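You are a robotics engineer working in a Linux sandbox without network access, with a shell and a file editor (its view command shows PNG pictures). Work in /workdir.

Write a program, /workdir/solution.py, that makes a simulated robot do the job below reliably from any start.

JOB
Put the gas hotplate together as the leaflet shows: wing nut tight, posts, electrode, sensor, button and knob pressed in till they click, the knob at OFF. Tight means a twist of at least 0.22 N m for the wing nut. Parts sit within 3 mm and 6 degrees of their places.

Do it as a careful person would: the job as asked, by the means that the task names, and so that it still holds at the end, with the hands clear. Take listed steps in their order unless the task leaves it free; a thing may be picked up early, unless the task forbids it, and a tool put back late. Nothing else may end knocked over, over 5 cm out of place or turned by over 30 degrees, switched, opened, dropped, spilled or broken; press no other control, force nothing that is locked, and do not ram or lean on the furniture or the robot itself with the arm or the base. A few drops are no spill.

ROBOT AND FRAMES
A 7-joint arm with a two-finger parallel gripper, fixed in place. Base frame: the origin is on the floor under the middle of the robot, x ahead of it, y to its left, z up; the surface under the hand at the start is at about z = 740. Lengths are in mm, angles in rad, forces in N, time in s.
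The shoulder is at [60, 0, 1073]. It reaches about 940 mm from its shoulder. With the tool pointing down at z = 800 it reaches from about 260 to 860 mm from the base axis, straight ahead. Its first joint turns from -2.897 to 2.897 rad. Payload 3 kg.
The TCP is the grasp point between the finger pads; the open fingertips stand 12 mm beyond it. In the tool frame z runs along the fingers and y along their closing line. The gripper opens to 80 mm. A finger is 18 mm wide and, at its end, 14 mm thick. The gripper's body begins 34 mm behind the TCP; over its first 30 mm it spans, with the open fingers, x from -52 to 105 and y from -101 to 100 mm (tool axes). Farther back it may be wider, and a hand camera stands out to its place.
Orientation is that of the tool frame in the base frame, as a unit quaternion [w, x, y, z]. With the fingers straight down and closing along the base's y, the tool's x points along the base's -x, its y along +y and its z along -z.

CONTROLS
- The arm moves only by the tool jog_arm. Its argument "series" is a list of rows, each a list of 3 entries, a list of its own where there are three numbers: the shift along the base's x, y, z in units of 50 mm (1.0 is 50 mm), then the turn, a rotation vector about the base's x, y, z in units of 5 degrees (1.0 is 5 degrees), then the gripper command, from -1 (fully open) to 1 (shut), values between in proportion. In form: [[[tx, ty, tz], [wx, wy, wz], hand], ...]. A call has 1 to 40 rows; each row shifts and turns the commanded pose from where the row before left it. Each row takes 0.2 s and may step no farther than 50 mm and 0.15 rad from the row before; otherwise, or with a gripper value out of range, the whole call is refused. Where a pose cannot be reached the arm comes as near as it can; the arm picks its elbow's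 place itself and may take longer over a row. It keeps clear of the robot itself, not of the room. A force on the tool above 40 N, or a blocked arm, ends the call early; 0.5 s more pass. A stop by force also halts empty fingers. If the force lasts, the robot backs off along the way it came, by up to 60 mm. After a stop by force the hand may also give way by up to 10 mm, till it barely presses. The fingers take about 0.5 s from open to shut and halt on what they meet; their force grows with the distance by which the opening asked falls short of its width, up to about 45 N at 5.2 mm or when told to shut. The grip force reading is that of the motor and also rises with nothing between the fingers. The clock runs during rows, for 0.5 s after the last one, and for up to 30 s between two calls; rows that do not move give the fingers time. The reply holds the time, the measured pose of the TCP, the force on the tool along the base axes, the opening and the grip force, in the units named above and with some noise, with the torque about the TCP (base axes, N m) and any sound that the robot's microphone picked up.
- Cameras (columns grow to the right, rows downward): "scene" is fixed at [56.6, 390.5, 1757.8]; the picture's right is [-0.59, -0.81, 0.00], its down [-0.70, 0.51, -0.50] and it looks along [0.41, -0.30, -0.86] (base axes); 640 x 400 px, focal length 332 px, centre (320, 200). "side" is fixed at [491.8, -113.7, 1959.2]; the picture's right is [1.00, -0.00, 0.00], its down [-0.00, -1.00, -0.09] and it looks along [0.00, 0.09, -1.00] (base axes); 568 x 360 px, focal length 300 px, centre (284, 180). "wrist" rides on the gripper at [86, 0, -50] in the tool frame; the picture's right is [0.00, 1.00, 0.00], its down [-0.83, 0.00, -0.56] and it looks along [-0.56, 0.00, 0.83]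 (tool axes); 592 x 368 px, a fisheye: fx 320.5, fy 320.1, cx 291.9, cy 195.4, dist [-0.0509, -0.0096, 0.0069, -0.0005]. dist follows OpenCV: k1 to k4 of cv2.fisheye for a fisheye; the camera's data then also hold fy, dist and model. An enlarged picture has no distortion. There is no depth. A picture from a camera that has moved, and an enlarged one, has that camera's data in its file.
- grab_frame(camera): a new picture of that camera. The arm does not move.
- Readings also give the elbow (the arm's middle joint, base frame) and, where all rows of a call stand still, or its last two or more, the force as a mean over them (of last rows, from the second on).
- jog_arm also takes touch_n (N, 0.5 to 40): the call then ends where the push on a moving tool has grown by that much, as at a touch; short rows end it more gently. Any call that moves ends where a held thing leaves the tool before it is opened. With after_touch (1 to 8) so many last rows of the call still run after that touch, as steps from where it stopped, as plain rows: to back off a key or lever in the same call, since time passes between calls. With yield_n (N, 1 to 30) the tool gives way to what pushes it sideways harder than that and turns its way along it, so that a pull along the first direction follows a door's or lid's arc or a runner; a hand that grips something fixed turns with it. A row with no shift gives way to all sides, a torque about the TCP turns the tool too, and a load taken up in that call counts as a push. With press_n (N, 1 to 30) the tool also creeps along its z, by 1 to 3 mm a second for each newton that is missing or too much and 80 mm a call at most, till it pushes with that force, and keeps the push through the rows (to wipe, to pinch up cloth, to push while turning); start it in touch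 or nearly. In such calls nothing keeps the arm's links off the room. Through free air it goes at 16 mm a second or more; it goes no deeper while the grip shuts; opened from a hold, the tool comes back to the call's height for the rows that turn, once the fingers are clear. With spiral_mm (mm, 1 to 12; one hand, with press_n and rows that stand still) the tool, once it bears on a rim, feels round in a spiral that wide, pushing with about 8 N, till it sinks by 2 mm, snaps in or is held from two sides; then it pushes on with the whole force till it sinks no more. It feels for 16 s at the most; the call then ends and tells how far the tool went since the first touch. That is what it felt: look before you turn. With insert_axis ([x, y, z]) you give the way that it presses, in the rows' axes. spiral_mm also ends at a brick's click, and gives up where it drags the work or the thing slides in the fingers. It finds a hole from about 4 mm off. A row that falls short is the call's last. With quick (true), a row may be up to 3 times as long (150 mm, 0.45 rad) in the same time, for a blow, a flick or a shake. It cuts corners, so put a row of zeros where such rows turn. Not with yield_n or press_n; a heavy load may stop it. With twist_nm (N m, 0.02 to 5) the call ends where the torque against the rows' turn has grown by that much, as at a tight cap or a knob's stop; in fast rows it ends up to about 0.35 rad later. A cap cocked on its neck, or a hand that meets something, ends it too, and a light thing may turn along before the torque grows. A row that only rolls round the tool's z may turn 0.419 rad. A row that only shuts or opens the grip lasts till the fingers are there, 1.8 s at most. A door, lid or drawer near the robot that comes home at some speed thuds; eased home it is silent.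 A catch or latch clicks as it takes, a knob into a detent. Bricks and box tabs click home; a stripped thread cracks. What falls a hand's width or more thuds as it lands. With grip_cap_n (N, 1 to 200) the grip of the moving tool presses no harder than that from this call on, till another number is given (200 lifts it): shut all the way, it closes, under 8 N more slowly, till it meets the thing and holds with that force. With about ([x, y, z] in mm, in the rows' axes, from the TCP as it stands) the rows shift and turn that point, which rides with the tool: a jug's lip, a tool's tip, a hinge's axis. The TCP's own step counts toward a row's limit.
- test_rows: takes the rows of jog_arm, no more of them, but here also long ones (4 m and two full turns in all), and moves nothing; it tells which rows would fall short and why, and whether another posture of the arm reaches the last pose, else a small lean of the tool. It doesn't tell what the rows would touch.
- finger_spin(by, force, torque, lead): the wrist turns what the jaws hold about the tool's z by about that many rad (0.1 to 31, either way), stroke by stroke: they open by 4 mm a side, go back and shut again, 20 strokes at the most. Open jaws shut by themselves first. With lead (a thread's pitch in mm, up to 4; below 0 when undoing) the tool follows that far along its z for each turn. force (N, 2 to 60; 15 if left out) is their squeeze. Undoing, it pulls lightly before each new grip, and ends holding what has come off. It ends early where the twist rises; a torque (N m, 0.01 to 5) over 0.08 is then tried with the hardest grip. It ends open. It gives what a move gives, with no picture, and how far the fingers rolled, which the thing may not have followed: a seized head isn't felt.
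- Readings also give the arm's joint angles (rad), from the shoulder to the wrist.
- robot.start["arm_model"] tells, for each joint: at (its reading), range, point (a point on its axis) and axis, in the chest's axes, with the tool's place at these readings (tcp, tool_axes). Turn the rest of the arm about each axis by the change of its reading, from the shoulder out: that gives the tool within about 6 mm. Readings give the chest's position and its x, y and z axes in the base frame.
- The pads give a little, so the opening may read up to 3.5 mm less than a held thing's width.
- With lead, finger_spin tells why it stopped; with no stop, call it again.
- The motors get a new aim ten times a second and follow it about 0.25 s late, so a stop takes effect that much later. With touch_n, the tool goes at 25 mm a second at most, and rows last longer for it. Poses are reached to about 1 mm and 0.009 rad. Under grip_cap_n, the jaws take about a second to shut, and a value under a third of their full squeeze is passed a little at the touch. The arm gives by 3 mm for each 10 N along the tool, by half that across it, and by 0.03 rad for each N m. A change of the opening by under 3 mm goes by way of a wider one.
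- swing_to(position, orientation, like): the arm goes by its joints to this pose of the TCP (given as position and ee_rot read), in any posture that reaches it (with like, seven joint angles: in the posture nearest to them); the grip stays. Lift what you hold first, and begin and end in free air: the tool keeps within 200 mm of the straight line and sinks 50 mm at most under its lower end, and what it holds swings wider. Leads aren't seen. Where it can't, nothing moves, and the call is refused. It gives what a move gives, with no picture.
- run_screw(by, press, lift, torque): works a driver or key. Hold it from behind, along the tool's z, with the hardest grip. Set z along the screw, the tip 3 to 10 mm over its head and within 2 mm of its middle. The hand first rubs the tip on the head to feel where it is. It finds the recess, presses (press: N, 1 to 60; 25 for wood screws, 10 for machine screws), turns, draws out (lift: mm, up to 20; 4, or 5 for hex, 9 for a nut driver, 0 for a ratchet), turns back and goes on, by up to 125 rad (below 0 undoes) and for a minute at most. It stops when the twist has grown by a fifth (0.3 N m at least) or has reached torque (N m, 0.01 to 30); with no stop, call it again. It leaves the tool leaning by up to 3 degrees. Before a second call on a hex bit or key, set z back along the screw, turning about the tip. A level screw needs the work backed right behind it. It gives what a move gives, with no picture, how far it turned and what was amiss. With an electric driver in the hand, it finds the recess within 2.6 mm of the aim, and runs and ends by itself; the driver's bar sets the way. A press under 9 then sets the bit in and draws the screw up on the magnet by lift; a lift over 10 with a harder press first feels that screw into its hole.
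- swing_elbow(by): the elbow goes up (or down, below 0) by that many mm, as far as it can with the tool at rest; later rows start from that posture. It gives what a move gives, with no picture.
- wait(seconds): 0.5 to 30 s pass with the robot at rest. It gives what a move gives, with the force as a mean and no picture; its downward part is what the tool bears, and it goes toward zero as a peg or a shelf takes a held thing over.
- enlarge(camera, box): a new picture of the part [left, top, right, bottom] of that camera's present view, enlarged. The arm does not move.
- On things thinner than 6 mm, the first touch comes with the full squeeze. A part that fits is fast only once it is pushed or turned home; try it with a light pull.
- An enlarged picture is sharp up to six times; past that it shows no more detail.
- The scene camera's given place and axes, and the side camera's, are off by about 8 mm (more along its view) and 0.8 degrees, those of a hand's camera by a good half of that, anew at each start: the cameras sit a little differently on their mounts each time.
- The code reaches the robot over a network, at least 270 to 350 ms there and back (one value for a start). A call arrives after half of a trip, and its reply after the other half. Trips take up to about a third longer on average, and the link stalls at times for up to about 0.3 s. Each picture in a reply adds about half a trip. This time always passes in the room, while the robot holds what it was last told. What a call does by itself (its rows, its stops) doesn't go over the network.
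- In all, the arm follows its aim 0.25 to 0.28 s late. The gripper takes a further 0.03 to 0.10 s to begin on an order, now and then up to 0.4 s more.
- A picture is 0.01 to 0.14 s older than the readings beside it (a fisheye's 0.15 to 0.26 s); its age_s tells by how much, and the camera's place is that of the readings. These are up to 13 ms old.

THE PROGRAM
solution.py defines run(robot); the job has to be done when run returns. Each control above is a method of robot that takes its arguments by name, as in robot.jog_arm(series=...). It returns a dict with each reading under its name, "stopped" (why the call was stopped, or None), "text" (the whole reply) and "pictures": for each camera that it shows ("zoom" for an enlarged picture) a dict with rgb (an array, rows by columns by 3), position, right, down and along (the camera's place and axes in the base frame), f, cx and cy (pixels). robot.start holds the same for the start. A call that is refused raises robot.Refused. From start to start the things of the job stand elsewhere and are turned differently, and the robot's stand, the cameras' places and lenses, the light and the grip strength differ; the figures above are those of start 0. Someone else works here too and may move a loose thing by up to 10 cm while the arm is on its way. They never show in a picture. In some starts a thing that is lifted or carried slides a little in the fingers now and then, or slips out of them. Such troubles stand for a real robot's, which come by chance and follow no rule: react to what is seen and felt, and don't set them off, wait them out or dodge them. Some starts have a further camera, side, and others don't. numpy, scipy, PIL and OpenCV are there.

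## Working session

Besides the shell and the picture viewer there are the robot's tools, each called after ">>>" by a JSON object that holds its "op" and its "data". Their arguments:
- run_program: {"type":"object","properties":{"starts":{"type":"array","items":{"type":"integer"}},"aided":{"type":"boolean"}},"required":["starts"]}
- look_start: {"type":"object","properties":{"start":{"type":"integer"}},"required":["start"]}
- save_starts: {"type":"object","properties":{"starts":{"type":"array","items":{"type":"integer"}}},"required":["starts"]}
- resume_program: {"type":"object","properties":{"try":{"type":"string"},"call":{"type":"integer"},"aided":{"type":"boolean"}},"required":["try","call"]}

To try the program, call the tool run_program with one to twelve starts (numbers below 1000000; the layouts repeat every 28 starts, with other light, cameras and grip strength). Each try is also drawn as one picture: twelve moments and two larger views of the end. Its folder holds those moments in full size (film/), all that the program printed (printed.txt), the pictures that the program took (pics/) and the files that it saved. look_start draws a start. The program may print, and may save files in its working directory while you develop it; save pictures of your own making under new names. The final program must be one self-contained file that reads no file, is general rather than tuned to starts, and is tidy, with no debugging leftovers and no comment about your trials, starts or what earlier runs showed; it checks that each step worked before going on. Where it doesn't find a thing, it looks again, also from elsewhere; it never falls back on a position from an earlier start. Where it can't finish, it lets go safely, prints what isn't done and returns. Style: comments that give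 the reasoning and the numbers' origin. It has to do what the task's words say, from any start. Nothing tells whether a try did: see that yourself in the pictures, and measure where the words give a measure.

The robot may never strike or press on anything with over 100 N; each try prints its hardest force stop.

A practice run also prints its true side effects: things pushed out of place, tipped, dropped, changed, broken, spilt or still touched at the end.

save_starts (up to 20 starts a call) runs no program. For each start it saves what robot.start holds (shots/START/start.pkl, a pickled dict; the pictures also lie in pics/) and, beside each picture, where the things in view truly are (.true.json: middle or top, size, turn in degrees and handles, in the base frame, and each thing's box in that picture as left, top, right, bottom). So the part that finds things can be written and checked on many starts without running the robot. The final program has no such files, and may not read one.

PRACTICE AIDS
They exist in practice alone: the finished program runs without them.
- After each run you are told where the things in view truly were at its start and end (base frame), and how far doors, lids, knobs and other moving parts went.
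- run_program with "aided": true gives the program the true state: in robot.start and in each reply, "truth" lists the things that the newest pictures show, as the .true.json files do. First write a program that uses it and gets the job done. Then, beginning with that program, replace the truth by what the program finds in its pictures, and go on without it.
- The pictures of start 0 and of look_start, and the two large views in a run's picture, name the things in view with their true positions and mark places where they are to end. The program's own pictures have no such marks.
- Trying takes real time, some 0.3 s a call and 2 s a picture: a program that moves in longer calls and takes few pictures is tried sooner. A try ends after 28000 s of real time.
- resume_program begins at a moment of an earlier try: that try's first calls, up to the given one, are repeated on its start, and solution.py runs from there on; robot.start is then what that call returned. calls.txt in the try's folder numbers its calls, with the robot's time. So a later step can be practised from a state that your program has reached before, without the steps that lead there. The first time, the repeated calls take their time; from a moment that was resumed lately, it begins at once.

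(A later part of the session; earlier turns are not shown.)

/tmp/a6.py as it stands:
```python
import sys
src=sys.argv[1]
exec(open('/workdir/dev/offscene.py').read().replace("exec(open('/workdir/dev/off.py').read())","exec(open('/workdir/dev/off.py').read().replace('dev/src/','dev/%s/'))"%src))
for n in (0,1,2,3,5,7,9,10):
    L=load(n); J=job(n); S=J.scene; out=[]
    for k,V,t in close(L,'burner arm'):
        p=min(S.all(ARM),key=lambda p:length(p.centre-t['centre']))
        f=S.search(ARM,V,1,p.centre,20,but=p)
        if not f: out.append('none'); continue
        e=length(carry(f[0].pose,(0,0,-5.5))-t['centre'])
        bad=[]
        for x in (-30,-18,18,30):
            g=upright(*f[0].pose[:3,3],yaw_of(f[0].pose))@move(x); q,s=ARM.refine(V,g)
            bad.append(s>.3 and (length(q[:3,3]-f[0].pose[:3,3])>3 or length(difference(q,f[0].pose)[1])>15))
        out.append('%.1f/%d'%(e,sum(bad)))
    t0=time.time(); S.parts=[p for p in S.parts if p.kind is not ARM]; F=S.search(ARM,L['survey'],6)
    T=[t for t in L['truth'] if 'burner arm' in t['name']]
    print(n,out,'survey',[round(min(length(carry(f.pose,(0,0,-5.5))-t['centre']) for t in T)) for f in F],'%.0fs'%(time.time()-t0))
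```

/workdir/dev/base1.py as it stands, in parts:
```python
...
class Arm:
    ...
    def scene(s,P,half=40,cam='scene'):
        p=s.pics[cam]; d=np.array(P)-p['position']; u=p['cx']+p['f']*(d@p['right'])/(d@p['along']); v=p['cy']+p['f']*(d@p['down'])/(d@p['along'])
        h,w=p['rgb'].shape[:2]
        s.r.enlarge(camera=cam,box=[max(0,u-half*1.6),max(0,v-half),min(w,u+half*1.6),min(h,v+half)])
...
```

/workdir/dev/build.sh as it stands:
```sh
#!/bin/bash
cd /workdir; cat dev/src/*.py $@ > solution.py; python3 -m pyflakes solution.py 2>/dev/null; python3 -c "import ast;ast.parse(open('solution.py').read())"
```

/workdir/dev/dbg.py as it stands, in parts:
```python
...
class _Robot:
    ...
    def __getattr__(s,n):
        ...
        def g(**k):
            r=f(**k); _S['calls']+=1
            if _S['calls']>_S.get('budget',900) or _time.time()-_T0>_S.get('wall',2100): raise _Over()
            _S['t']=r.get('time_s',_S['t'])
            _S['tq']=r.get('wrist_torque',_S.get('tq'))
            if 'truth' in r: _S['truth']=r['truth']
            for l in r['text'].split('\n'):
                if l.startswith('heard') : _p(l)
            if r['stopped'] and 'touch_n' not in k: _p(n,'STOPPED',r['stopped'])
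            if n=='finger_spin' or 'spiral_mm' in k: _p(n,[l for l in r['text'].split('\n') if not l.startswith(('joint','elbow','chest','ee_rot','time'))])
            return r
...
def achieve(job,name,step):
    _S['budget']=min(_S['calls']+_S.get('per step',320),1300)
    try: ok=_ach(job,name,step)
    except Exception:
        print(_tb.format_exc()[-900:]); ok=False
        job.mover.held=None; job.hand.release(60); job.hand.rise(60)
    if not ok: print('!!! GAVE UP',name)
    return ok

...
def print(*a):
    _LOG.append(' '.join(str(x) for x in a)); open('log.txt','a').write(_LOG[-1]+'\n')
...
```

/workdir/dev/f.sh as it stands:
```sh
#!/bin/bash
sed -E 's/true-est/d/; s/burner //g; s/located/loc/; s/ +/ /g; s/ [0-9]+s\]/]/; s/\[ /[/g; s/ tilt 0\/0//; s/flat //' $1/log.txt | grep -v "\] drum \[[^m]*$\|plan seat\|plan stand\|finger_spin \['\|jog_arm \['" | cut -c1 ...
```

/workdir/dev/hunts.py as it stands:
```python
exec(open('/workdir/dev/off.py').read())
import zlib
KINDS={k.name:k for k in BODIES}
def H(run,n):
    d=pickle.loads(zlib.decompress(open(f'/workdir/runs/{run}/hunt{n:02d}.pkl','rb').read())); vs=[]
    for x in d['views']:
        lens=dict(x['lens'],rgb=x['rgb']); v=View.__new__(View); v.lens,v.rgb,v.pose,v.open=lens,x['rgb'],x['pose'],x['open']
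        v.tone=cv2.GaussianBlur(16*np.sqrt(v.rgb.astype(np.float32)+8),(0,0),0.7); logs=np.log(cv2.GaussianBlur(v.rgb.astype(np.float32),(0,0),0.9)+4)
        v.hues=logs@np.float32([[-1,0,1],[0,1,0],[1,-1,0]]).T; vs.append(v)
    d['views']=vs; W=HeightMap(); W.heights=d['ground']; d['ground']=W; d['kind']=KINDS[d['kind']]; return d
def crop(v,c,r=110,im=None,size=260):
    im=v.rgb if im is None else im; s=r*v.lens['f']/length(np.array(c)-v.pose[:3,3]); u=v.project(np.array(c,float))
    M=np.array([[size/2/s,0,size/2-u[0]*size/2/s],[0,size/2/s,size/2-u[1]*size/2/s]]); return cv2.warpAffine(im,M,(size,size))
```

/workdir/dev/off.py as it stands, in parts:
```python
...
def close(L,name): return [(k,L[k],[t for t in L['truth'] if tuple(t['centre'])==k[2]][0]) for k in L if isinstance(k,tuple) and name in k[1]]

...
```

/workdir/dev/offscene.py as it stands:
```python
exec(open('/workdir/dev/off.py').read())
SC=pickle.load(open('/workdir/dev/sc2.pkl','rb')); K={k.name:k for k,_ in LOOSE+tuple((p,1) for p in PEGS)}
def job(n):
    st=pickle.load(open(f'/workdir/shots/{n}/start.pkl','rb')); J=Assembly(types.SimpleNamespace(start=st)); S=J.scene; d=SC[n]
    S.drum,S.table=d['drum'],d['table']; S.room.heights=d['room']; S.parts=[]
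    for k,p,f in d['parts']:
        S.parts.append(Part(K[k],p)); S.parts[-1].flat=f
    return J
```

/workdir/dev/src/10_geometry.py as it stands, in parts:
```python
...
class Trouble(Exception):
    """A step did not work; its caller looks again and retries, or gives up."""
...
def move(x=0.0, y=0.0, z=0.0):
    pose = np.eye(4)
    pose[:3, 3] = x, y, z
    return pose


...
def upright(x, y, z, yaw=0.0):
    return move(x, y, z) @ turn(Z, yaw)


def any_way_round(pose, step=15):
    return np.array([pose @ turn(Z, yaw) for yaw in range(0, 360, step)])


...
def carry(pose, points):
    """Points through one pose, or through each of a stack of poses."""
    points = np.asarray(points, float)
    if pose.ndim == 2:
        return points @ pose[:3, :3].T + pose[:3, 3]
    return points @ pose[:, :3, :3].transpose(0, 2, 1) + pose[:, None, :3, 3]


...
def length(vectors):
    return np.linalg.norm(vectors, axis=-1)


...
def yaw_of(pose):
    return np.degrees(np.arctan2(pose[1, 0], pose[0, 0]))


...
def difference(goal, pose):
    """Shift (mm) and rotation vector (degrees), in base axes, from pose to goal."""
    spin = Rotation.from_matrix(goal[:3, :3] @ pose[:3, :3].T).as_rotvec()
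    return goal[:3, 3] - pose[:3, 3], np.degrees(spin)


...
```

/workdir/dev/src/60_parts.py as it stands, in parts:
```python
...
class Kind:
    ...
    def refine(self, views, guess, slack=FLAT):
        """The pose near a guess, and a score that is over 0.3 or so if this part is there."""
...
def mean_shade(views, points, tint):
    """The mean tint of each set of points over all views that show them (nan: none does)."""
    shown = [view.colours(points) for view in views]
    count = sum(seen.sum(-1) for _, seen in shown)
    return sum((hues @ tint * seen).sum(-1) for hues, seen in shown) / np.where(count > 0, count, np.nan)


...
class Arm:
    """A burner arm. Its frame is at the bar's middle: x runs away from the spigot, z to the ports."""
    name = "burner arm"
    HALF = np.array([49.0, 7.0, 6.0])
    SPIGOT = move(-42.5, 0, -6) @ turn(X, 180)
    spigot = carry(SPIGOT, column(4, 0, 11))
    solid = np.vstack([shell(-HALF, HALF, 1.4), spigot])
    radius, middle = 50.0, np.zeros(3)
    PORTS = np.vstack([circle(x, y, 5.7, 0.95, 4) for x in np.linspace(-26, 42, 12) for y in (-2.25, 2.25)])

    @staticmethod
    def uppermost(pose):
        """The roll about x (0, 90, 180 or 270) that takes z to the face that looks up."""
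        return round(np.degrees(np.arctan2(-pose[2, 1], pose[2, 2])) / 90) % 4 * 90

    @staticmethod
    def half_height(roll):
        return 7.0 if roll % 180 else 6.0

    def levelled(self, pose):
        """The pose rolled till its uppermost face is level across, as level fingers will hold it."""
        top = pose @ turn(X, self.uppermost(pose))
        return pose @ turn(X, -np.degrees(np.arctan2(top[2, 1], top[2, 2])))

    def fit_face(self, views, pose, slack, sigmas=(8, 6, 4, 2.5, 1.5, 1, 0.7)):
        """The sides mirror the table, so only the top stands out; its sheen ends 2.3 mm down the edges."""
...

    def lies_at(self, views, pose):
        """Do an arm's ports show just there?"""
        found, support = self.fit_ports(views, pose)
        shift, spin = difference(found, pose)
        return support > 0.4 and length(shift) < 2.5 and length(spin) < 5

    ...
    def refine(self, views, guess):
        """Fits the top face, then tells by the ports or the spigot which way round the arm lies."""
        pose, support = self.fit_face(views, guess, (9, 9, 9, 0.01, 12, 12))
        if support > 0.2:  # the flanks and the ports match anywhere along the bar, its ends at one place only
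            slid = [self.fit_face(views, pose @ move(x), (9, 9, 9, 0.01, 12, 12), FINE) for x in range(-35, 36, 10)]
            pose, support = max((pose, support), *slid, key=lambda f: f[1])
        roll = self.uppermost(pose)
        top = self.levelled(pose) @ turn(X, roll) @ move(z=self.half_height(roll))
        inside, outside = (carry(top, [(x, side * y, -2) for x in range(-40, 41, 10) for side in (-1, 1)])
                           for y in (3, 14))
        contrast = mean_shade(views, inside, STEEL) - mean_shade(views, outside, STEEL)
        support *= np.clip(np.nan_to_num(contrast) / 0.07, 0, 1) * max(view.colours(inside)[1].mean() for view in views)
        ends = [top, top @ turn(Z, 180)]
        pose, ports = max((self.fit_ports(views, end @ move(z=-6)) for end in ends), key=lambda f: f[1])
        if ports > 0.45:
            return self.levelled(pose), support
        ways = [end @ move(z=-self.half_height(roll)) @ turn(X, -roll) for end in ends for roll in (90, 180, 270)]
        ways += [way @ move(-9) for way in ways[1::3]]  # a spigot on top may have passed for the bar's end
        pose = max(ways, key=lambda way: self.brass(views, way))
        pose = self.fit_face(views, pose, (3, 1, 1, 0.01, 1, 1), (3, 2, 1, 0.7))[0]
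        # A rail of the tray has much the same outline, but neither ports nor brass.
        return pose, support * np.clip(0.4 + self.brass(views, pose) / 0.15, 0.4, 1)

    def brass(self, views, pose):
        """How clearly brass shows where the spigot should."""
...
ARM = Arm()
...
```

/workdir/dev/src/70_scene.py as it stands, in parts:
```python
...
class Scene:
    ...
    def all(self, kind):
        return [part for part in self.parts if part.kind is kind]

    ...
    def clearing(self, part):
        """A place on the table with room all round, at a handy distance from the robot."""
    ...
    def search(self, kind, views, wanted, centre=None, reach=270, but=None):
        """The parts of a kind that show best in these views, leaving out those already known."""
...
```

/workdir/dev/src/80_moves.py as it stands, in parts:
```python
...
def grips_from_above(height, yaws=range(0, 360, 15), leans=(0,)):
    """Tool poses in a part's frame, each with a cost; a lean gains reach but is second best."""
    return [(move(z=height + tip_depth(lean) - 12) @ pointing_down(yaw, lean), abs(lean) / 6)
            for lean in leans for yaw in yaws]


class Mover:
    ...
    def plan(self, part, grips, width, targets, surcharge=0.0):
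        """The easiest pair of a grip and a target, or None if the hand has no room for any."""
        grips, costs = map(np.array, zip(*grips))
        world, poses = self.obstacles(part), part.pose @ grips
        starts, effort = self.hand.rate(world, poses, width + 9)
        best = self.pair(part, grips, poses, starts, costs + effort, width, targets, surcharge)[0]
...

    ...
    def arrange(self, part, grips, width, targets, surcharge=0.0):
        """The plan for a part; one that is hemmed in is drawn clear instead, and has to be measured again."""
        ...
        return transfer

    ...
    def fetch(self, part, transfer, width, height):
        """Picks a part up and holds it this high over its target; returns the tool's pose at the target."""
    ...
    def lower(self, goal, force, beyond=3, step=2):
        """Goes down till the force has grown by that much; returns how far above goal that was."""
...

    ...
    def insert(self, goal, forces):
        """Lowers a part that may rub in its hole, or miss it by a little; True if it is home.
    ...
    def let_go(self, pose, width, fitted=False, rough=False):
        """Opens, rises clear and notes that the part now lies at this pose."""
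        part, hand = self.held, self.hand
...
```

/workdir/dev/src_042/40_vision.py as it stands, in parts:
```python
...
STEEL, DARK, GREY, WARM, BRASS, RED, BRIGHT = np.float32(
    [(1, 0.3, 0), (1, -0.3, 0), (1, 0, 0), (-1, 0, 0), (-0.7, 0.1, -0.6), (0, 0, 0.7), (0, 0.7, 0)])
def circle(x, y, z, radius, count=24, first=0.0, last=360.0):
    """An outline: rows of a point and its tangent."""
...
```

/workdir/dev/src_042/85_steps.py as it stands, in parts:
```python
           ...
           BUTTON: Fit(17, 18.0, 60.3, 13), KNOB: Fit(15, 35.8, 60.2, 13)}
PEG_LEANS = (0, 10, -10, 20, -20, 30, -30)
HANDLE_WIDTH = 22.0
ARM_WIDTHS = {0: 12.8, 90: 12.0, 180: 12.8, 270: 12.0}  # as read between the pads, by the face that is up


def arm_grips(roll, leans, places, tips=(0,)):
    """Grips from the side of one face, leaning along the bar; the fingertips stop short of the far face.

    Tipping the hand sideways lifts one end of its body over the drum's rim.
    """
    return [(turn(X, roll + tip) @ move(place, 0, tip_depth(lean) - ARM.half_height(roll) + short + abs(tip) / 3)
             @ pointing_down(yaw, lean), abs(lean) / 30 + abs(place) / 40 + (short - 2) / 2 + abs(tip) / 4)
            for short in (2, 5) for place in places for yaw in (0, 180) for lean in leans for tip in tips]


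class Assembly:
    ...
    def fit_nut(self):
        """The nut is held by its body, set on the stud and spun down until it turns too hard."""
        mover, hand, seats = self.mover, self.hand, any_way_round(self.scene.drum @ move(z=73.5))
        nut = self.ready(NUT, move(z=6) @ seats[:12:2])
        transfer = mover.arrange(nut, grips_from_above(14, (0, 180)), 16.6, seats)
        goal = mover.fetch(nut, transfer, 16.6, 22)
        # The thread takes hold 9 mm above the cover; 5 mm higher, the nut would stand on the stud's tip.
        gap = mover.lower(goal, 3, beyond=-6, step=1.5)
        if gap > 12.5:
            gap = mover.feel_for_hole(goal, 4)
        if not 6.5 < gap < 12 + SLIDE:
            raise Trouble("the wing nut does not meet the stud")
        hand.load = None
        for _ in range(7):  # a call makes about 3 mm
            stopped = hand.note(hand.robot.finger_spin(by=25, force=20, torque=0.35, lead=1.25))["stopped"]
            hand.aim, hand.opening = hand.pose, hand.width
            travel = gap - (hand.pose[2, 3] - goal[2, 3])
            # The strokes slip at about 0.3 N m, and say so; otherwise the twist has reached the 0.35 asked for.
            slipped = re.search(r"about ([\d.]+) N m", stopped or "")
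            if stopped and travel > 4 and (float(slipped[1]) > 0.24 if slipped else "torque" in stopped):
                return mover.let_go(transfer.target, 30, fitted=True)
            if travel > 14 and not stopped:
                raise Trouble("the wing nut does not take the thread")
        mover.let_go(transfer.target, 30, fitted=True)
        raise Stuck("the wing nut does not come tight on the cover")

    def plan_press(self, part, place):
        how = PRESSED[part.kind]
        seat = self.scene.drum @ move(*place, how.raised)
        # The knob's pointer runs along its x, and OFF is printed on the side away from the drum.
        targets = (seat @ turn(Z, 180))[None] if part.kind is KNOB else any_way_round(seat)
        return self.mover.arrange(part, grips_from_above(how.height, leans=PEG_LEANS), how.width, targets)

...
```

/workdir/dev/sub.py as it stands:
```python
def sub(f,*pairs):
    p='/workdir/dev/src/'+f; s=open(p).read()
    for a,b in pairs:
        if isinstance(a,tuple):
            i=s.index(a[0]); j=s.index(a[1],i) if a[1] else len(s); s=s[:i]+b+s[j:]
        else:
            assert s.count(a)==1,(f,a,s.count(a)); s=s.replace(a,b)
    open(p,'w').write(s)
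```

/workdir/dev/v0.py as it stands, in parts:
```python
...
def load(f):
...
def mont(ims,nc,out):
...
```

```bash
cd /workdir; cat > /tmp/a7.py <<'E'
exec(open('/workdir/dev/offscene.py').read())
ims=[]
for n,j in ((1,5),(2,2),(5,4),(3,5),(10,0)):
    L=load(n); J=job(n); S=J.scene
    k,V,t=close(L,'burner arm')[j]
    p=min(S.all(ARM),key=lambda p:length(p.centre-t['centre']))
    f=S.search(ARM,V,1,p.centre,20,but=p)
    ims+=[crop(v,t['centre'],70,None,230) for v in V[:2]]
    if not f: continue
    print(n,t['yaw'],t['tilt'],'found yaw %.0f roll'%yaw_of(f[0].pose),ARM.uppermost(f[0].pose))
    for x in (-30,-18,0,18,30):
        g=upright(*f[0].pose[:3,3],yaw_of(f[0].pose))@move(x); q,s=ARM.refine(V,g); print('   ',x,'%.2f'%s,*difference(q,f[0].pose),ARM.uppermost(q),'brass %.2f'%ARM.brass(V,q))
mont(ims,4)
E
python3 /tmp/a7.py
```

```text
Traceback (most recent call last):
  File "/tmp/a7.py", line 8, in <module>
    ims+=[crop(v,t['centre'],70,None,230) for v in V[:2]]
          ^^^^
NameError: name 'crop' is not defined
```

View /tmp/a.png

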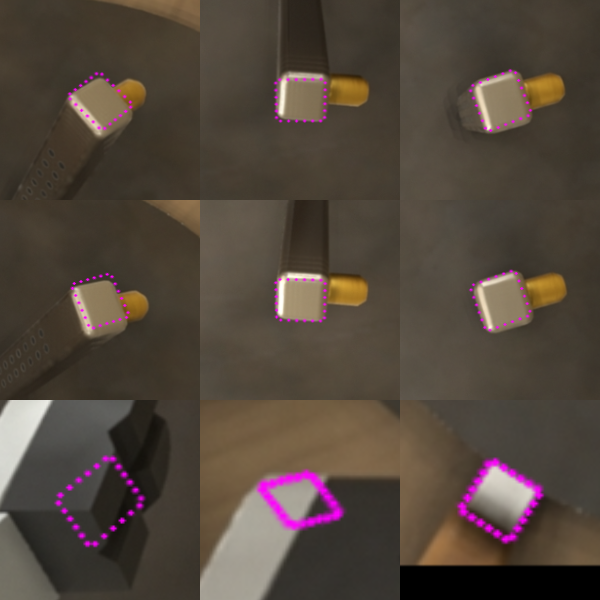

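```bash
cd /workdir; sed -i "1a exec(open('/workdir/dev/hunts.py').read().split('\\\\n',1)[1])" /tmp/a7.py; python3 /tmp/a7.py
```

```text
1 78.0 90 found yaw 78 roll 270
    -30 0.44 [ 13.   10.8 -19.3] [-124.9   22.1  126.8] 180 brass 0.05
    -18 0.44 [ 13.   10.8 -19.3] [-124.9   21.7  126.7] 180 brass 0.05
    0 0.44 [ 12.5  10.7 -18.4] [-124.9   21.8  126.8] 180 brass 0.05
    18 0.44 [ 12.9  10.8 -19.2] [-124.9   21.4  126.7] 180 brass 0.05
    30 0.44 [ 12.9  10.8 -19.2] [-124.9   21.3  126.7] 180 brass 0.05
2 54.0 0 found yaw 54 roll 0
    -30 0.66 [-0.  0.  0.] [ 0. -0.  0.] 0 brass 0.00
    -18 0.63 [-3.4 -5.1 -0.3] [ 0.5 -0.4  0.4] 0 brass 0.00
    0 0.67 [-0.  0.  0.] [-0.  0. -0.] 0 brass 0.00
    18 0.67 [-0.  0. -0.] [ 0. -0.  0.] 0 brass 0.00
    30 0.63 [-3.4 -5.1 -0.3] [ 0.5 -0.4  0.3] 0 brass 0.00
5 -35.0 13 found yaw -35 roll 0
    -30 0.57 [-0. -0.  0.] [-0. -0.  0.] 0 brass 0.00
    -18 0.53 [-4.9  3.5 -1.4] [-0.2 -0.3 -0.2] 0 brass 0.00
    0 0.57 [-0. -0.  0.] [-0. -0. -0.] 0 brass 0.00
    18 0.53 [-4.9  3.5 -1.5] [-0.1 -0.2 -0.1] 0 brass 0.00
    30 0.50 [ 0.   0.  -0.1] [-0.1 -0.1 -0. ] 0 brass 0.00
```

View /tmp/a.png

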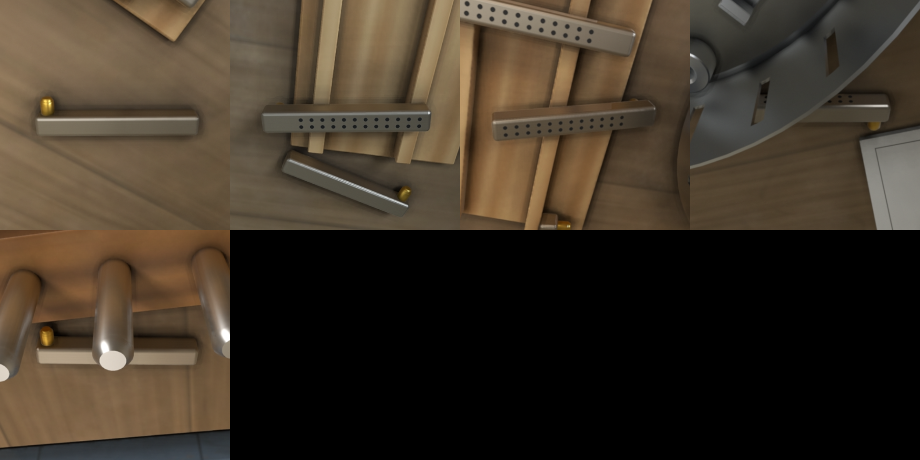

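```bash
cd /workdir; cat > /tmp/p.py <<'E'
import sys; sys.path.insert(0,'/workdir/dev')
from sub import sub
sub('60_parts.py',('''        if ports > 0.45:
            return self.levelled(pose), support
''','''        if ports > 0.45:
            slip = max((0, -self.PITCH, self.PITCH), key=lambda x: self.end_ports(views, pose @ move(x)) - abs(x) / 100)
            return self.levelled(pose @ move(slip)), support
'''),
('''    PORTS = np.vstack([circle(x, y, 5.7, 0.95, 4) for x in np.linspace(-26, 42, 12) for y in (-2.25, 2.25)])
''','''    PORTS = np.vstack([circle(x, y, 5.7, 0.95, 4) for x in np.linspace(-26, 42, 12) for y in (-2.25, 2.25)])
    PITCH = 68 / 11
'''),
('''    def lies_at(self''','''    @staticmethod
    def end_ports(views, pose):
        """How dark the first or last pair of ports is, whichever is fainter: not at all if the pose is a pitch off."""
        return min(np.nan_to_num(mean_shade(views, carry(pose, [(x, 0, 5.7)]), BRIGHT)
                                 - mean_shade(views, carry(pose, [(x, -2.25, 5.7), (x, 2.25, 5.7)]), BRIGHT))
                   for x in (-26, 42))

    def lies_at(self'''))
E
python3 /tmp/p.py; sed -i "s/out.append('%.1f\/%d'%(e,sum(bad)))/out.append('%.1f\/%d'%(e,sum(bad))+(' '+' '.join('%.2f'%ARM.end_ports(V,f[0].pose@move(x)) for x in (-6.18,0,6.18)) if ARM.uppermost(f[0].pose)==0 else ''))/" /tmp/a6.py; python3 /tmp/a6.py src; dev/f.sh runs/042_start17 120 | sed -n '/cover: done/,/nut: done/p'
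```

```text
0 ['2.0/0', '3.9/0', '0.6/0 0.00 0.63 0.01', '0.7/0 -0.00 0.59 -0.01', '1.7/0', '2.3/0'] survey [2, 4, 2, 12, 12, 9] 10s
1 ['2.7/0', '0.7/0 0.00 0.62 0.02', '1.8/0 0.00 0.65 -0.02', '1.7/0 -0.00 0.61 0.02', '1.5/0 0.00 0.44 -0.01', '1.9/4'] survey [2, 4, 12, 13, 13, 11] 11s
2 ['2.8/0', '0.4/0 -0.00 0.53 0.00', '1.2/0 0.00 0.66 -0.00', '1.0/0', '2.6/0 -0.55 -0.56 -0.54', '1.5/0'] survey [2, 2, 3, 13, 13, 11] 12s
3 ['1.0/0', '1.5/0', '1.0/0', '1.1/0 0.00 0.57 -0.01', '1.6/0', 'none'] survey [1, 3, 2, 4, 3, 11] 11s
5 ['1.9/0', '1.6/0', '1.0/0 0.00 0.54 0.01', '1.1/0 0.00 0.59 -0.01', '1.5/0 -0.00 0.55 -0.01', '1.5/0'] survey [2, 1, 4, 13, 14, 12] 14s
7 ['3.3/0', '1.2/0', '1.1/0 0.00 0.74 0.03', '0.7/0', '1.8/0', '1.1/0'] survey [1, 1, 0, 1, 2, 13] 13s
9 ['1.4/0', '1.5/0', '3.0/0', '2.0/0', '1.1/0 0.00 0.69 0.01', '1.8/0'] survey [2, 2, 2, 2, 1, 9] 12s
10 ['none', '4.6/0', '1.0/0 0.01 0.62 0.02', '0.8/0', '1.0/0', '1.7/0'] survey [2, 2, 3, 2, 1, 15] 13s
cover: done
 [365] loc wing nut [-245. 200. 8.] 
 [365] drag wing nut cost 8.2 tilt 35 [12. -0.1 -0. ]
 [369] lower 2.0 N gap -1.2 [0.3 -0.3 0.5] w 0.2
 [370] press [-1. -1.9 5.6]
wing nut: the wing nut was hemmed in, and has been drawn clear
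 [378] loc wing nut [-243. 201. 8.] 
 [378] drag wing nut cost 8.0 tilt 35 [12. -0.1 -0. ]
 [382] lower 2.0 N gap -2.1 [-0.9 0.5 0.3] w 0.0
 [383] press [-0.4 -0.9 5.4]
wing nut: the wing nut was hemmed in, and has been drawn clear
 [391] loc wing nut [-241. 203. 8.] 
 [391] drag wing nut cost 7.9 tilt 35 [12. -0.1 -0. ]
 [395] lower 2.0 N gap -2.7 [0. 0.3 0.9] w 0.1
 [396] press [-0.2 -0.7 4.1]
wing nut: the wing nut was hemmed in, and has been drawn clear
 [404] loc wing nut [-239. 203. 8.] 
 [404] drag wing nut cost 7.8 tilt 35 [12. -0.1 -0. ]
 [408] lower 2.0 N gap -4.3 [0.3 -0.3 -1. ] w 0.0
 [409] press [0.1 -2.5 6. ]
wing nut: the wing nut was hemmed in, and has been drawn clear
 [417] loc wing nut [-233. 205. 8.] 
 [417] grasp wing nut cost 6.6 tilt 0 open 43 
 [422] held w 16.8
 [427] lower 3.0 N gap 8.2 [0. 0.5 0.6] w 16.8
 [430] finger_spin STOPPED the twist at the wrist rose to the torque asked for
 [432] nut end z 882.2
wing nut: done
```

```bash
cd /workdir; cat dev/src/20_planner.py dev/src/30_hand.py
```

```text
# ---------------------------------------------------------------- kinematics and clearance

class Kinematics:
    """Forward and inverse kinematics of the arm model, for many postures at once."""

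    def __init__(self, start):
        model = start["arm_model"]
        chest = move(*start["chest position"])
        chest[:3, :3] = np.array(start["chest axes"]).T
        self.zero = np.array(model["at"])
        self.low, self.high = np.array(model["range"]).T
        self.points = carry(chest, model["point"])
        self.axes = unit(np.array(model["axis"]) @ chest[:3, :3].T)
        tool = move(*model["tcp"])
        tool[:3, :3] = Rotation.from_matrix(np.array(model["tool_axes"]).T).as_matrix()
        self.tool = chest @ tool

    def forward(self, q):
        """Tool poses, and the point and the axis of each joint."""
        pose = np.tile(np.eye(4), (len(q), 1, 1))
        points, axes = [], []
        for point, axis, angle in zip(self.points, self.axes, (q - self.zero).T):
            points.append(pose[:, :3, :3] @ point + pose[:, :3, 3])
            axes.append(pose[:, :3, :3] @ axis)
            cross = np.cross(np.eye(3), axis)
            joint = np.tile(np.eye(4), (len(q), 1, 1))
            joint[:, :3, :3] += (np.sin(angle)[:, None, None] * cross
                                 + (1 - np.cos(angle))[:, None, None] * (cross @ cross))
            joint[:, :3, 3] = point - joint[:, :3, :3] @ point
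            pose = pose @ joint
        return pose @ self.tool, np.stack(points, 1), np.stack(axes, 1)

    def jacobian(self, q):
        """Tool poses and Jacobians, with 300 mm weighed like one radian."""
        pose, points, axes = self.forward(q)
        linear = np.cross(axes, pose[:, None, :3, 3] - points) / 300
        return pose, np.concatenate([linear, axes], 2).transpose(0, 2, 1)

    def solve(self, goals, q, rounds=40, relax=0.25):
        """Damped least squares from q; the spare freedom backs away from the joints' ends."""
        q = np.array(q, float)
        for k in range(rounds + 1):
            pose, jac = self.jacobian(q)
            spin = Rotation.from_matrix(goals[:, :3, :3] @ pose[:, :3, :3].transpose(0, 2, 1))
            error = np.hstack([(goals[:, :3, 3] - pose[:, :3, 3]) / 300, spin.as_rotvec()])
            if k == rounds:
                return q, length(error) < 0.004
            wish = 2 * (np.maximum(self.low + 0.6 - q, 0) - np.maximum(q - self.high + 0.6, 0))
            wish[:, 2] -= 0.4 * q[:, 2]  # keeps the elbow up
            wish *= relax if k < rounds - 6 else 0
            rest = error[..., None] - jac @ wish[..., None]
            square = jac @ jac.transpose(0, 2, 1) + 2e-3 * np.eye(6)
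            step = wish + (jac.transpose(0, 2, 1) @ np.linalg.solve(square, rest))[..., 0]
            step *= np.minimum(1, 0.5 / (np.abs(step).max(1, keepdims=True) + 1e-9))
            q = np.clip(q + step, self.low, self.high)

    def strain(self, q):
        """Cost of a posture: near a joint's end, near a singular one, or with the elbow low."""
        room = np.minimum(q - self.low, self.high - q).min(1)
        agility = np.linalg.svd(self.jacobian(q)[1], compute_uv=False)[:, -1]
        cost = 12 * np.maximum(0.45 - room, 0) + 20 * np.maximum(0.25 - agility, 0) + 0.5 * q[:, 2] ** 2
        return np.where((room > 0.08) & (agility > 0.07), cost, np.inf)

    def postures(self, goals):
        """The best of a few elbow-up postures for each pose, and its cost (inf: out of reach)."""
        offset = goals[:, :3, 3] - 200 * goals[:, :3, 2] - self.points[0]
        bearing = np.arctan2(offset[:, 1], offset[:, 0])
        yaw = np.arctan2(goals[:, 1, 0] * -1 - goals[:, 0, 1], goals[:, 1, 1] - goals[:, 0, 0])
        middle = (self.low[6] + self.high[6]) / 2
        seeds = []
        for swivel, extra in ((0, 0), (0.7, 0.7), (-0.7, -0.7)):
            q = np.tile([0, 0.2, swivel, 1.9, 0, 1.0, 0], (len(goals), 1))
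            q[:, 0] = bearing - 0.8 * swivel
            q[:, 6] = middle + wrapped(bearing - yaw + extra - middle, 2 * np.pi)
            seeds.append(np.clip(q, self.low, self.high))
        q, solved = self.solve(np.tile(goals, (3, 1, 1)), np.concatenate(seeds))
        cost = np.where(solved, self.strain(q), np.inf).reshape(3, -1)
        best, each = cost.argmin(0), np.arange(len(goals))
        return q.reshape(3, -1, 7)[best, each], cost[best, each]

    def spare_reach(self, goals):
        """How much farther the arm could stretch at each pose, whatever the joints' ends."""
        shoulder, elbow, wrist = self.points[[1, 3, 5]]
        offset, seen = carry(inverse(self.tool), wrist), carry(inverse(goals), shoulder[None])[:, 0]
        needed = np.hypot(length(seen[:, :2]) - length(offset[:2]), seen[:, 2] - offset[2])
        return length(elbow - shoulder) + length(wrist - elbow) - needed

    def links(self, q):
        """Tool poses, and points on the undersides of balls that cover the forearm and the wrist."""
        pose, points, axes = self.forward(q)
        elbow, wrist = points[:, 3], points[:, 5]
        balls = [elbow + t * (wrist - elbow) for t in (0, 0.35, 0.7, 1)]
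        balls += [wrist + side * axes[:, 5] for side in (-70, 70)]
        balls += [pose[:, :3, 3] - back * pose[:, :3, 2] for back in (130, 200, 250)]
        bowl = [(*polar(55 * np.cos(dip), bearing), -55 * np.sin(dip))
                for dip, step in ((0, 30), (0.55, 36), (1.1, 72), (1.57, 360)) for bearing in range(0, 360, step)]
        return pose, (np.stack(balls, 1)[:, :, None] + bowl).reshape(len(q), -1, 3)


# The gripper's body, its flange, the bracket behind and the camera in the tool frame: the task's
# figures, refined by touching the table's edge with each side.
PALM = np.concatenate([shell((-17, -96, -42), (17, 96, -34), 8), shell((-21, -101, -70), (21, 101, -42), 10),
                       shell((-24, -101, -100), (24, 101, -70), 15), shell((-30, -50, -110), (30, 50, -70), 15),
                       shell((-52, -16, -105), (-21, 16, -43), 10),
                       shell((21, -16, -60), (100, 16, -47), 8), shell((30, -14, -100), (109, 14, -62), 12)])
# A finger is 18 x 14 mm at the tip and 21 x 26 mm at the root.
FINGER = shell((-9, 0, -34), (9, 14, 12), 4.7)
FINGER[:, :2] *= 1 + (12 - FINGER[:, 2:]) / (320, 54)
TIP = FINGER[FINGER[:, 2] == 12]


def finger_points(opening, finger=FINGER):
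    """Both fingers at this opening, or at each of several."""
    points = finger + np.multiply.outer(opening, Y)[..., None, :] / 2
    return np.concatenate([points, points * [1, -1, 1]], -2)


class HeightMap:
    """The highest thing over each 2 mm cell; hands come and go vertically, so that suffices."""
    CELL, CORNER, SIZE = 2.0, np.array([-300.0, -1200.0]), (800, 1200)

    def __init__(self):
        self.heights = np.full(self.SIZE, TABLE, np.float32)
        self.grown = {}

    def cells(self, points):
        index = np.rint((points[..., :2] - self.CORNER) / self.CELL).astype(np.int32)
        return np.clip(index[..., 0], 0, self.SIZE[0] - 1), np.clip(index[..., 1], 0, self.SIZE[1] - 1)

    def add(self, points):
        np.maximum.at(self.heights, self.cells(points), points[:, 2])

    def places(self):
        return np.dstack([np.indices(self.SIZE).transpose(1, 2, 0) * self.CELL + self.CORNER, self.heights])

    def under(self, points):
        return self.heights[self.cells(points)]

    def headroom(self, points, aside):
        """For each set of points: its least height above all that is within that distance to the side."""
        if aside not in self.grown:
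            size = 2 * int(round(aside / self.CELL)) + 1
            self.grown[aside] = cv2.dilate(self.heights, cv2.getStructuringElement(cv2.MORPH_ELLIPSE, (size, size)))
        return (points[..., 2] - self.grown[aside][self.cells(points)]).min(-1)

    def clears(self, points, aside, above):
        return self.headroom(points, aside) >= above

    def crowding(self, poses, opening):
        """Cost of the hand's nearness to things at each pose (inf: too near)."""
        fingers = carry(poses, finger_points(opening))
        cost = np.where(self.clears(fingers, 2, 0.8), 2.0 * ~self.clears(fingers, 4, 0.8), np.inf)
        free = np.isfinite(cost)
        if free.any():
            palm = carry(poses[free], PALM)
            extra = 3.0 * ~self.clears(palm, 10, 7) + 1.0 * ~self.clears(palm, 20, 7)
            cost[free] += np.where(self.clears(palm, 6, 3), extra, np.inf)
        return cost


# ---------------------------------------------------------------- motion

HANDY = 550.0  # the distance from the base's axis at which the arm moves most freely


class Hand:
    """The robot's controls, with the pose that it was last told to take."""

    def __init__(self, robot):
        self.robot = robot
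        self.kin = Kinematics(robot.start)
        self.opening = 80.0  # as commanded
        self.load = None  # points of the held thing in the tool frame
        self.held_width = 0.0
        self.last_held = None  # where it was last felt between the pads
        self.clicks = 0  # parts heard snapping in, less those heard popping out
        self.note(robot.start)
        self.aim = self.pose

    def note(self, reply):
        w, x, y, z = reply["ee_rot"]
        self.pose = move(*reply["position"])
        self.pose[:3, :3] = Rotation.from_quat([x, y, z, w]).as_matrix()
        self.q = np.array(reply["joint angles"])
        self.width = reply["width"]
        self.force = np.array(reply.get("mean force", reply["wrist_force"]))
        heard = " ".join(line for line in reply["text"].split("\n") if line.startswith("heard"))
        self.clicks += heard.count("snap") - heard.count("pop")
        if self.load is not None and self.width < self.held_width - 4:
            self.load = None
            self.aim = self.pose
            raise Trouble("the part slipped out of the fingers")
        self.last_held = self.pose[:3, 3]
        return reply

    def rows(self, goals, step, settle):
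        """Rows along straight lines through the goals: step mm and step / 6 degrees each at most."""
        rows, start, grip = [], self.aim, 1 - self.opening / 40
        for goal in goals:
            shift, spin = difference(goal, start)
            count = int(np.ceil(max(length(shift) / step, length(spin) / min(8, max(step / 6, 2)), 1e-6)))
            rows += [[(shift / count / 50).tolist(), (spin / count / 5).tolist(), grip]] * count
            start = goal
        return rows + [[[0, 0, 0], [0, 0, 0], grip]] * settle

    def go(self, *goals, step=40, settle=0, **options):
        """Moves in straight lines; True if it got there without a stop."""
        rows = self.rows(goals, step, settle)
        for first in range(0, len(rows), 40):
            reply = self.note(self.robot.jog_arm(series=rows[first:first + 40], **options))
            short = "out of reach" in reply["text"] and length(difference(goals[-1], self.pose)[0]) > 3
            if reply["stopped"] or (short and first + 40 >= len(rows)):
                self.aim = self.pose
                return False
        self.aim = self.pose if "press_n" in options else goals[-1]
        return True

    def rise(self, height, **options):
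        return self.go(move(z=height) @ self.aim, **options)

    def set_opening(self, opening, **options):
        self.opening = float(np.clip(opening, 0, 80))
        self.go(self.aim, settle=1, **options)

    def release(self, opening):
        self.load = None
        self.set_opening(opening)

    def outline(self):
        """Points on the hand and on its load, in the tool frame."""
        parts = [PALM[::3], finger_points(max(self.width, self.opening))[::5]]
        return np.concatenate(parts + ([] if self.load is None else [self.load]))

    def path_is_free(self, world, start, end):
        """Is the straight line in joint space well clear, for the hand, its load and the arm?"""
        count = int(np.abs(end - start).max() / 0.04) + 3
        poses, balls = self.kin.links(np.linspace(start, end, count))
        return world.clears(carry(poses, self.outline()), 20, 20).all() and world.clears(balls, 20, 20).all()

    def swing(self, goal, q):
        """One joint move; halved where swing_to's bounds (200 mm aside, 50 mm down) might bend it."""
        places = self.kin.forward(np.linspace(self.q, q, 9))[0][:, :3, 3]
        aside = length(places - np.linspace(places[0], places[-1], 9)).max()
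        if aside < 150 and places[:, 2].min() > min(places[0, 2], places[-1, 2]) - 35:
            x, y, z, w = Rotation.from_matrix(goal[:3, :3]).as_quat().tolist()
            try:
                reply = self.note(self.robot.swing_to(position=goal[:3, 3].tolist(),
                                                      orientation=[w, x, y, z], like=q.tolist()))
                self.aim = self.pose if reply["stopped"] else goal
                if reply["stopped"]:
                    raise Trouble("the arm was stopped on its way")
                return
            except self.robot.Refused:
                if np.abs(q - self.q).max() < 0.5:  # so short that a straight move is much the same
                    return self.reach(goal)
        half = (self.q + q) / 2
        self.swing(self.kin.forward(half[None])[0][0], half)
        self.swing(goal, q)

    def reach(self, *goals, **options):
        if not self.go(*goals, **options):
            raise Trouble("the hand did not get there")

    def lifts(self, world, pose, q):
        """Ways up from a pose to where the hand is free to swing: each a list of poses, with its last posture.

        They lead straight up as far as the arm can follow. Then the tool rights itself and makes for a handier reach.
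        """
        found, way = [], []
        for up in (0, 25, 25, 25, 25, 50, 50, 75):
            inward = 30 * np.sign(length(pose[:2, 3]) - HANDY) * unit(pose[:2, 3])
            righting = np.clip(np.degrees(np.cross(Z, -pose[2, :3])), -20, 20)
            options = np.array([move(*-shift * inward) @ pose @ turn(righting, share)
                                for shift, share in ((0, 0), (0, 0.5), (0, 1), (1, 0), (1, 1))])
            postures, solved = self.kin.solve(move(z=up) @ options, [q] * len(options), 10, 0)
            solved[1:] &= world.clears(carry(options[1:], self.outline()), 6, 5) & bool(up)
            if up and not solved.any():
                break
            best = (solved * (1 + np.isfinite(self.kin.strain(postures)))).argmax()
            pose, q = move(z=up) @ options[best], postures[best]
            way = way + [pose]
            found += [(way, q)] * bool(self.path_is_free(world, q, q))
        return found

    def routes(self, world, goal, q):
        """Ways up from here and from the goal, and the postures between: direct ones first, then detours."""
        pairs = sorted(product(self.lifts(world, self.aim, self.q), self.lifts(world, goal, q)),
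                       key=lambda pair: sum(way[-1][2, 3] for way, _ in pair))
        yield from ((up, down, [start, end]) for (up, start), (down, end) in pairs)
        places = np.linspace(self.pose[:2, 3], goal[:2, 3], 3)
        stops, costs = self.kin.postures(np.array([move(*place, TABLE + 300) @ pointing_down(yaw)
                                                   for place in (*places, *HANDY * unit(places))
                                                   for yaw in range(0, 360, 30)]))
        costs += length(stops - self.q) + length(stops - q)
        for k, ((up, start), (down, end)) in product(np.argsort(costs)[:np.isfinite(costs).sum()], pairs[-1:]):
            yield up, down, [start, stops[k], end]

    def travel(self, world, goal, q):
        """Goes up, across by the joints and down to goal, no higher than the things ask for."""
        for up, down, postures in self.routes(world, goal, q):
            if all(self.path_is_free(world, start, end) for start, end in zip(postures, postures[1:])):
                if up[1:]:
                    self.reach(*up[1:], step=26)
                for stop in postures[1:-1]:
                    self.swing(self.kin.forward(stop[None])[0][0], stop)
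                self.swing(down[-1], postures[-1])
                if down[1:]:
                    self.reach(*down[-2::-1], step=26)
                return
        raise Trouble("there is no free way")

    def rate(self, world, poses, opening):
        """Postures and costs for working at these poses and coming down on them from above."""
        cost = world.crowding(poses, np.minimum(opening, 80))
        q = np.zeros((len(poses), 7))
        free = np.isfinite(cost)
        if free.any():
            q[free], strain = self.kin.postures(poses[free])
            above, solved = self.kin.solve(move(z=70) @ poses[free], q[free], 10, 0)
            clear = world.clears(self.kin.links(q[free])[1], 10, 10)
            cost[free] += np.where(solved & clear, np.maximum(strain, self.kin.strain(above)), np.inf)
        return q, cost
```

```bash
cd /workdir; cat > /tmp/p.py <<'E'
import sys; sys.path.insert(0,'/workdir/dev')
from sub import sub
sub('85_steps.py',('''        transfer = mover.arrange(nut, grips_from_above(14, (0, 180)), 16.6, seats)
        goal = mover.fetch(nut, transfer, 16.6, 22)
''','''        transfer = mover.plan(nut, grips_from_above(14, (0, 180)), NUT_WIDTH, seats)
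        if transfer is None:  # only an upright hand can spin it, but a leaning one can take it to a handier place
            places = any_way_round(self.scene.clearing(nut))
            transfer = mover.arrange(nut, grips_from_above(14, (0, 180), LEANS), NUT_WIDTH, places)
            mover.lower(mover.fetch(nut, transfer, NUT_WIDTH, 10), 1.5, step=1.5)
            mover.let_go(transfer.target, NUT_WIDTH)
            raise Trouble("the wing nut was hard to reach, and has been taken to a handier place")
        goal = mover.fetch(nut, transfer, NUT_WIDTH, 22)
'''),
('PEG_LEANS = (','LEANS = ('),('leans=PEG_LEANS','leans=LEANS'),
('HANDLE_WIDTH = 22.0\n','HUB_WIDTH, COVER_WIDTH, NUT_WIDTH, HANDLE_WIDTH = 58.3, 57.3, 16.6, 22.0  # as read between the pads\n'),
('  # as read between the pads, by the face that is up','  # by the face that is up'))
s=open('/workdir/dev/src/85_steps.py').read(); i=s.index('def arm_grips')
s=s[:i]+s[i:].replace('58.3','HUB_WIDTH').replace('57.3','COVER_WIDTH'); open('/workdir/dev/src/85_steps.py','w').write(s)
E
python3 /tmp/p.py; sed -i "s/'per step',320),1300)/'per step',480),1600)/; s/'wall',2100/'wall',2400/" dev/dbg.py; dev/build.sh dev/dbg.py; rm -rf runs/03[0-9]_*/hunt*.pkl runs/04[01]_*/still*.pkl; df -h /workdir | tail -1
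```

```text
/dev/vda        252G  2.2G   79G   3% /
```

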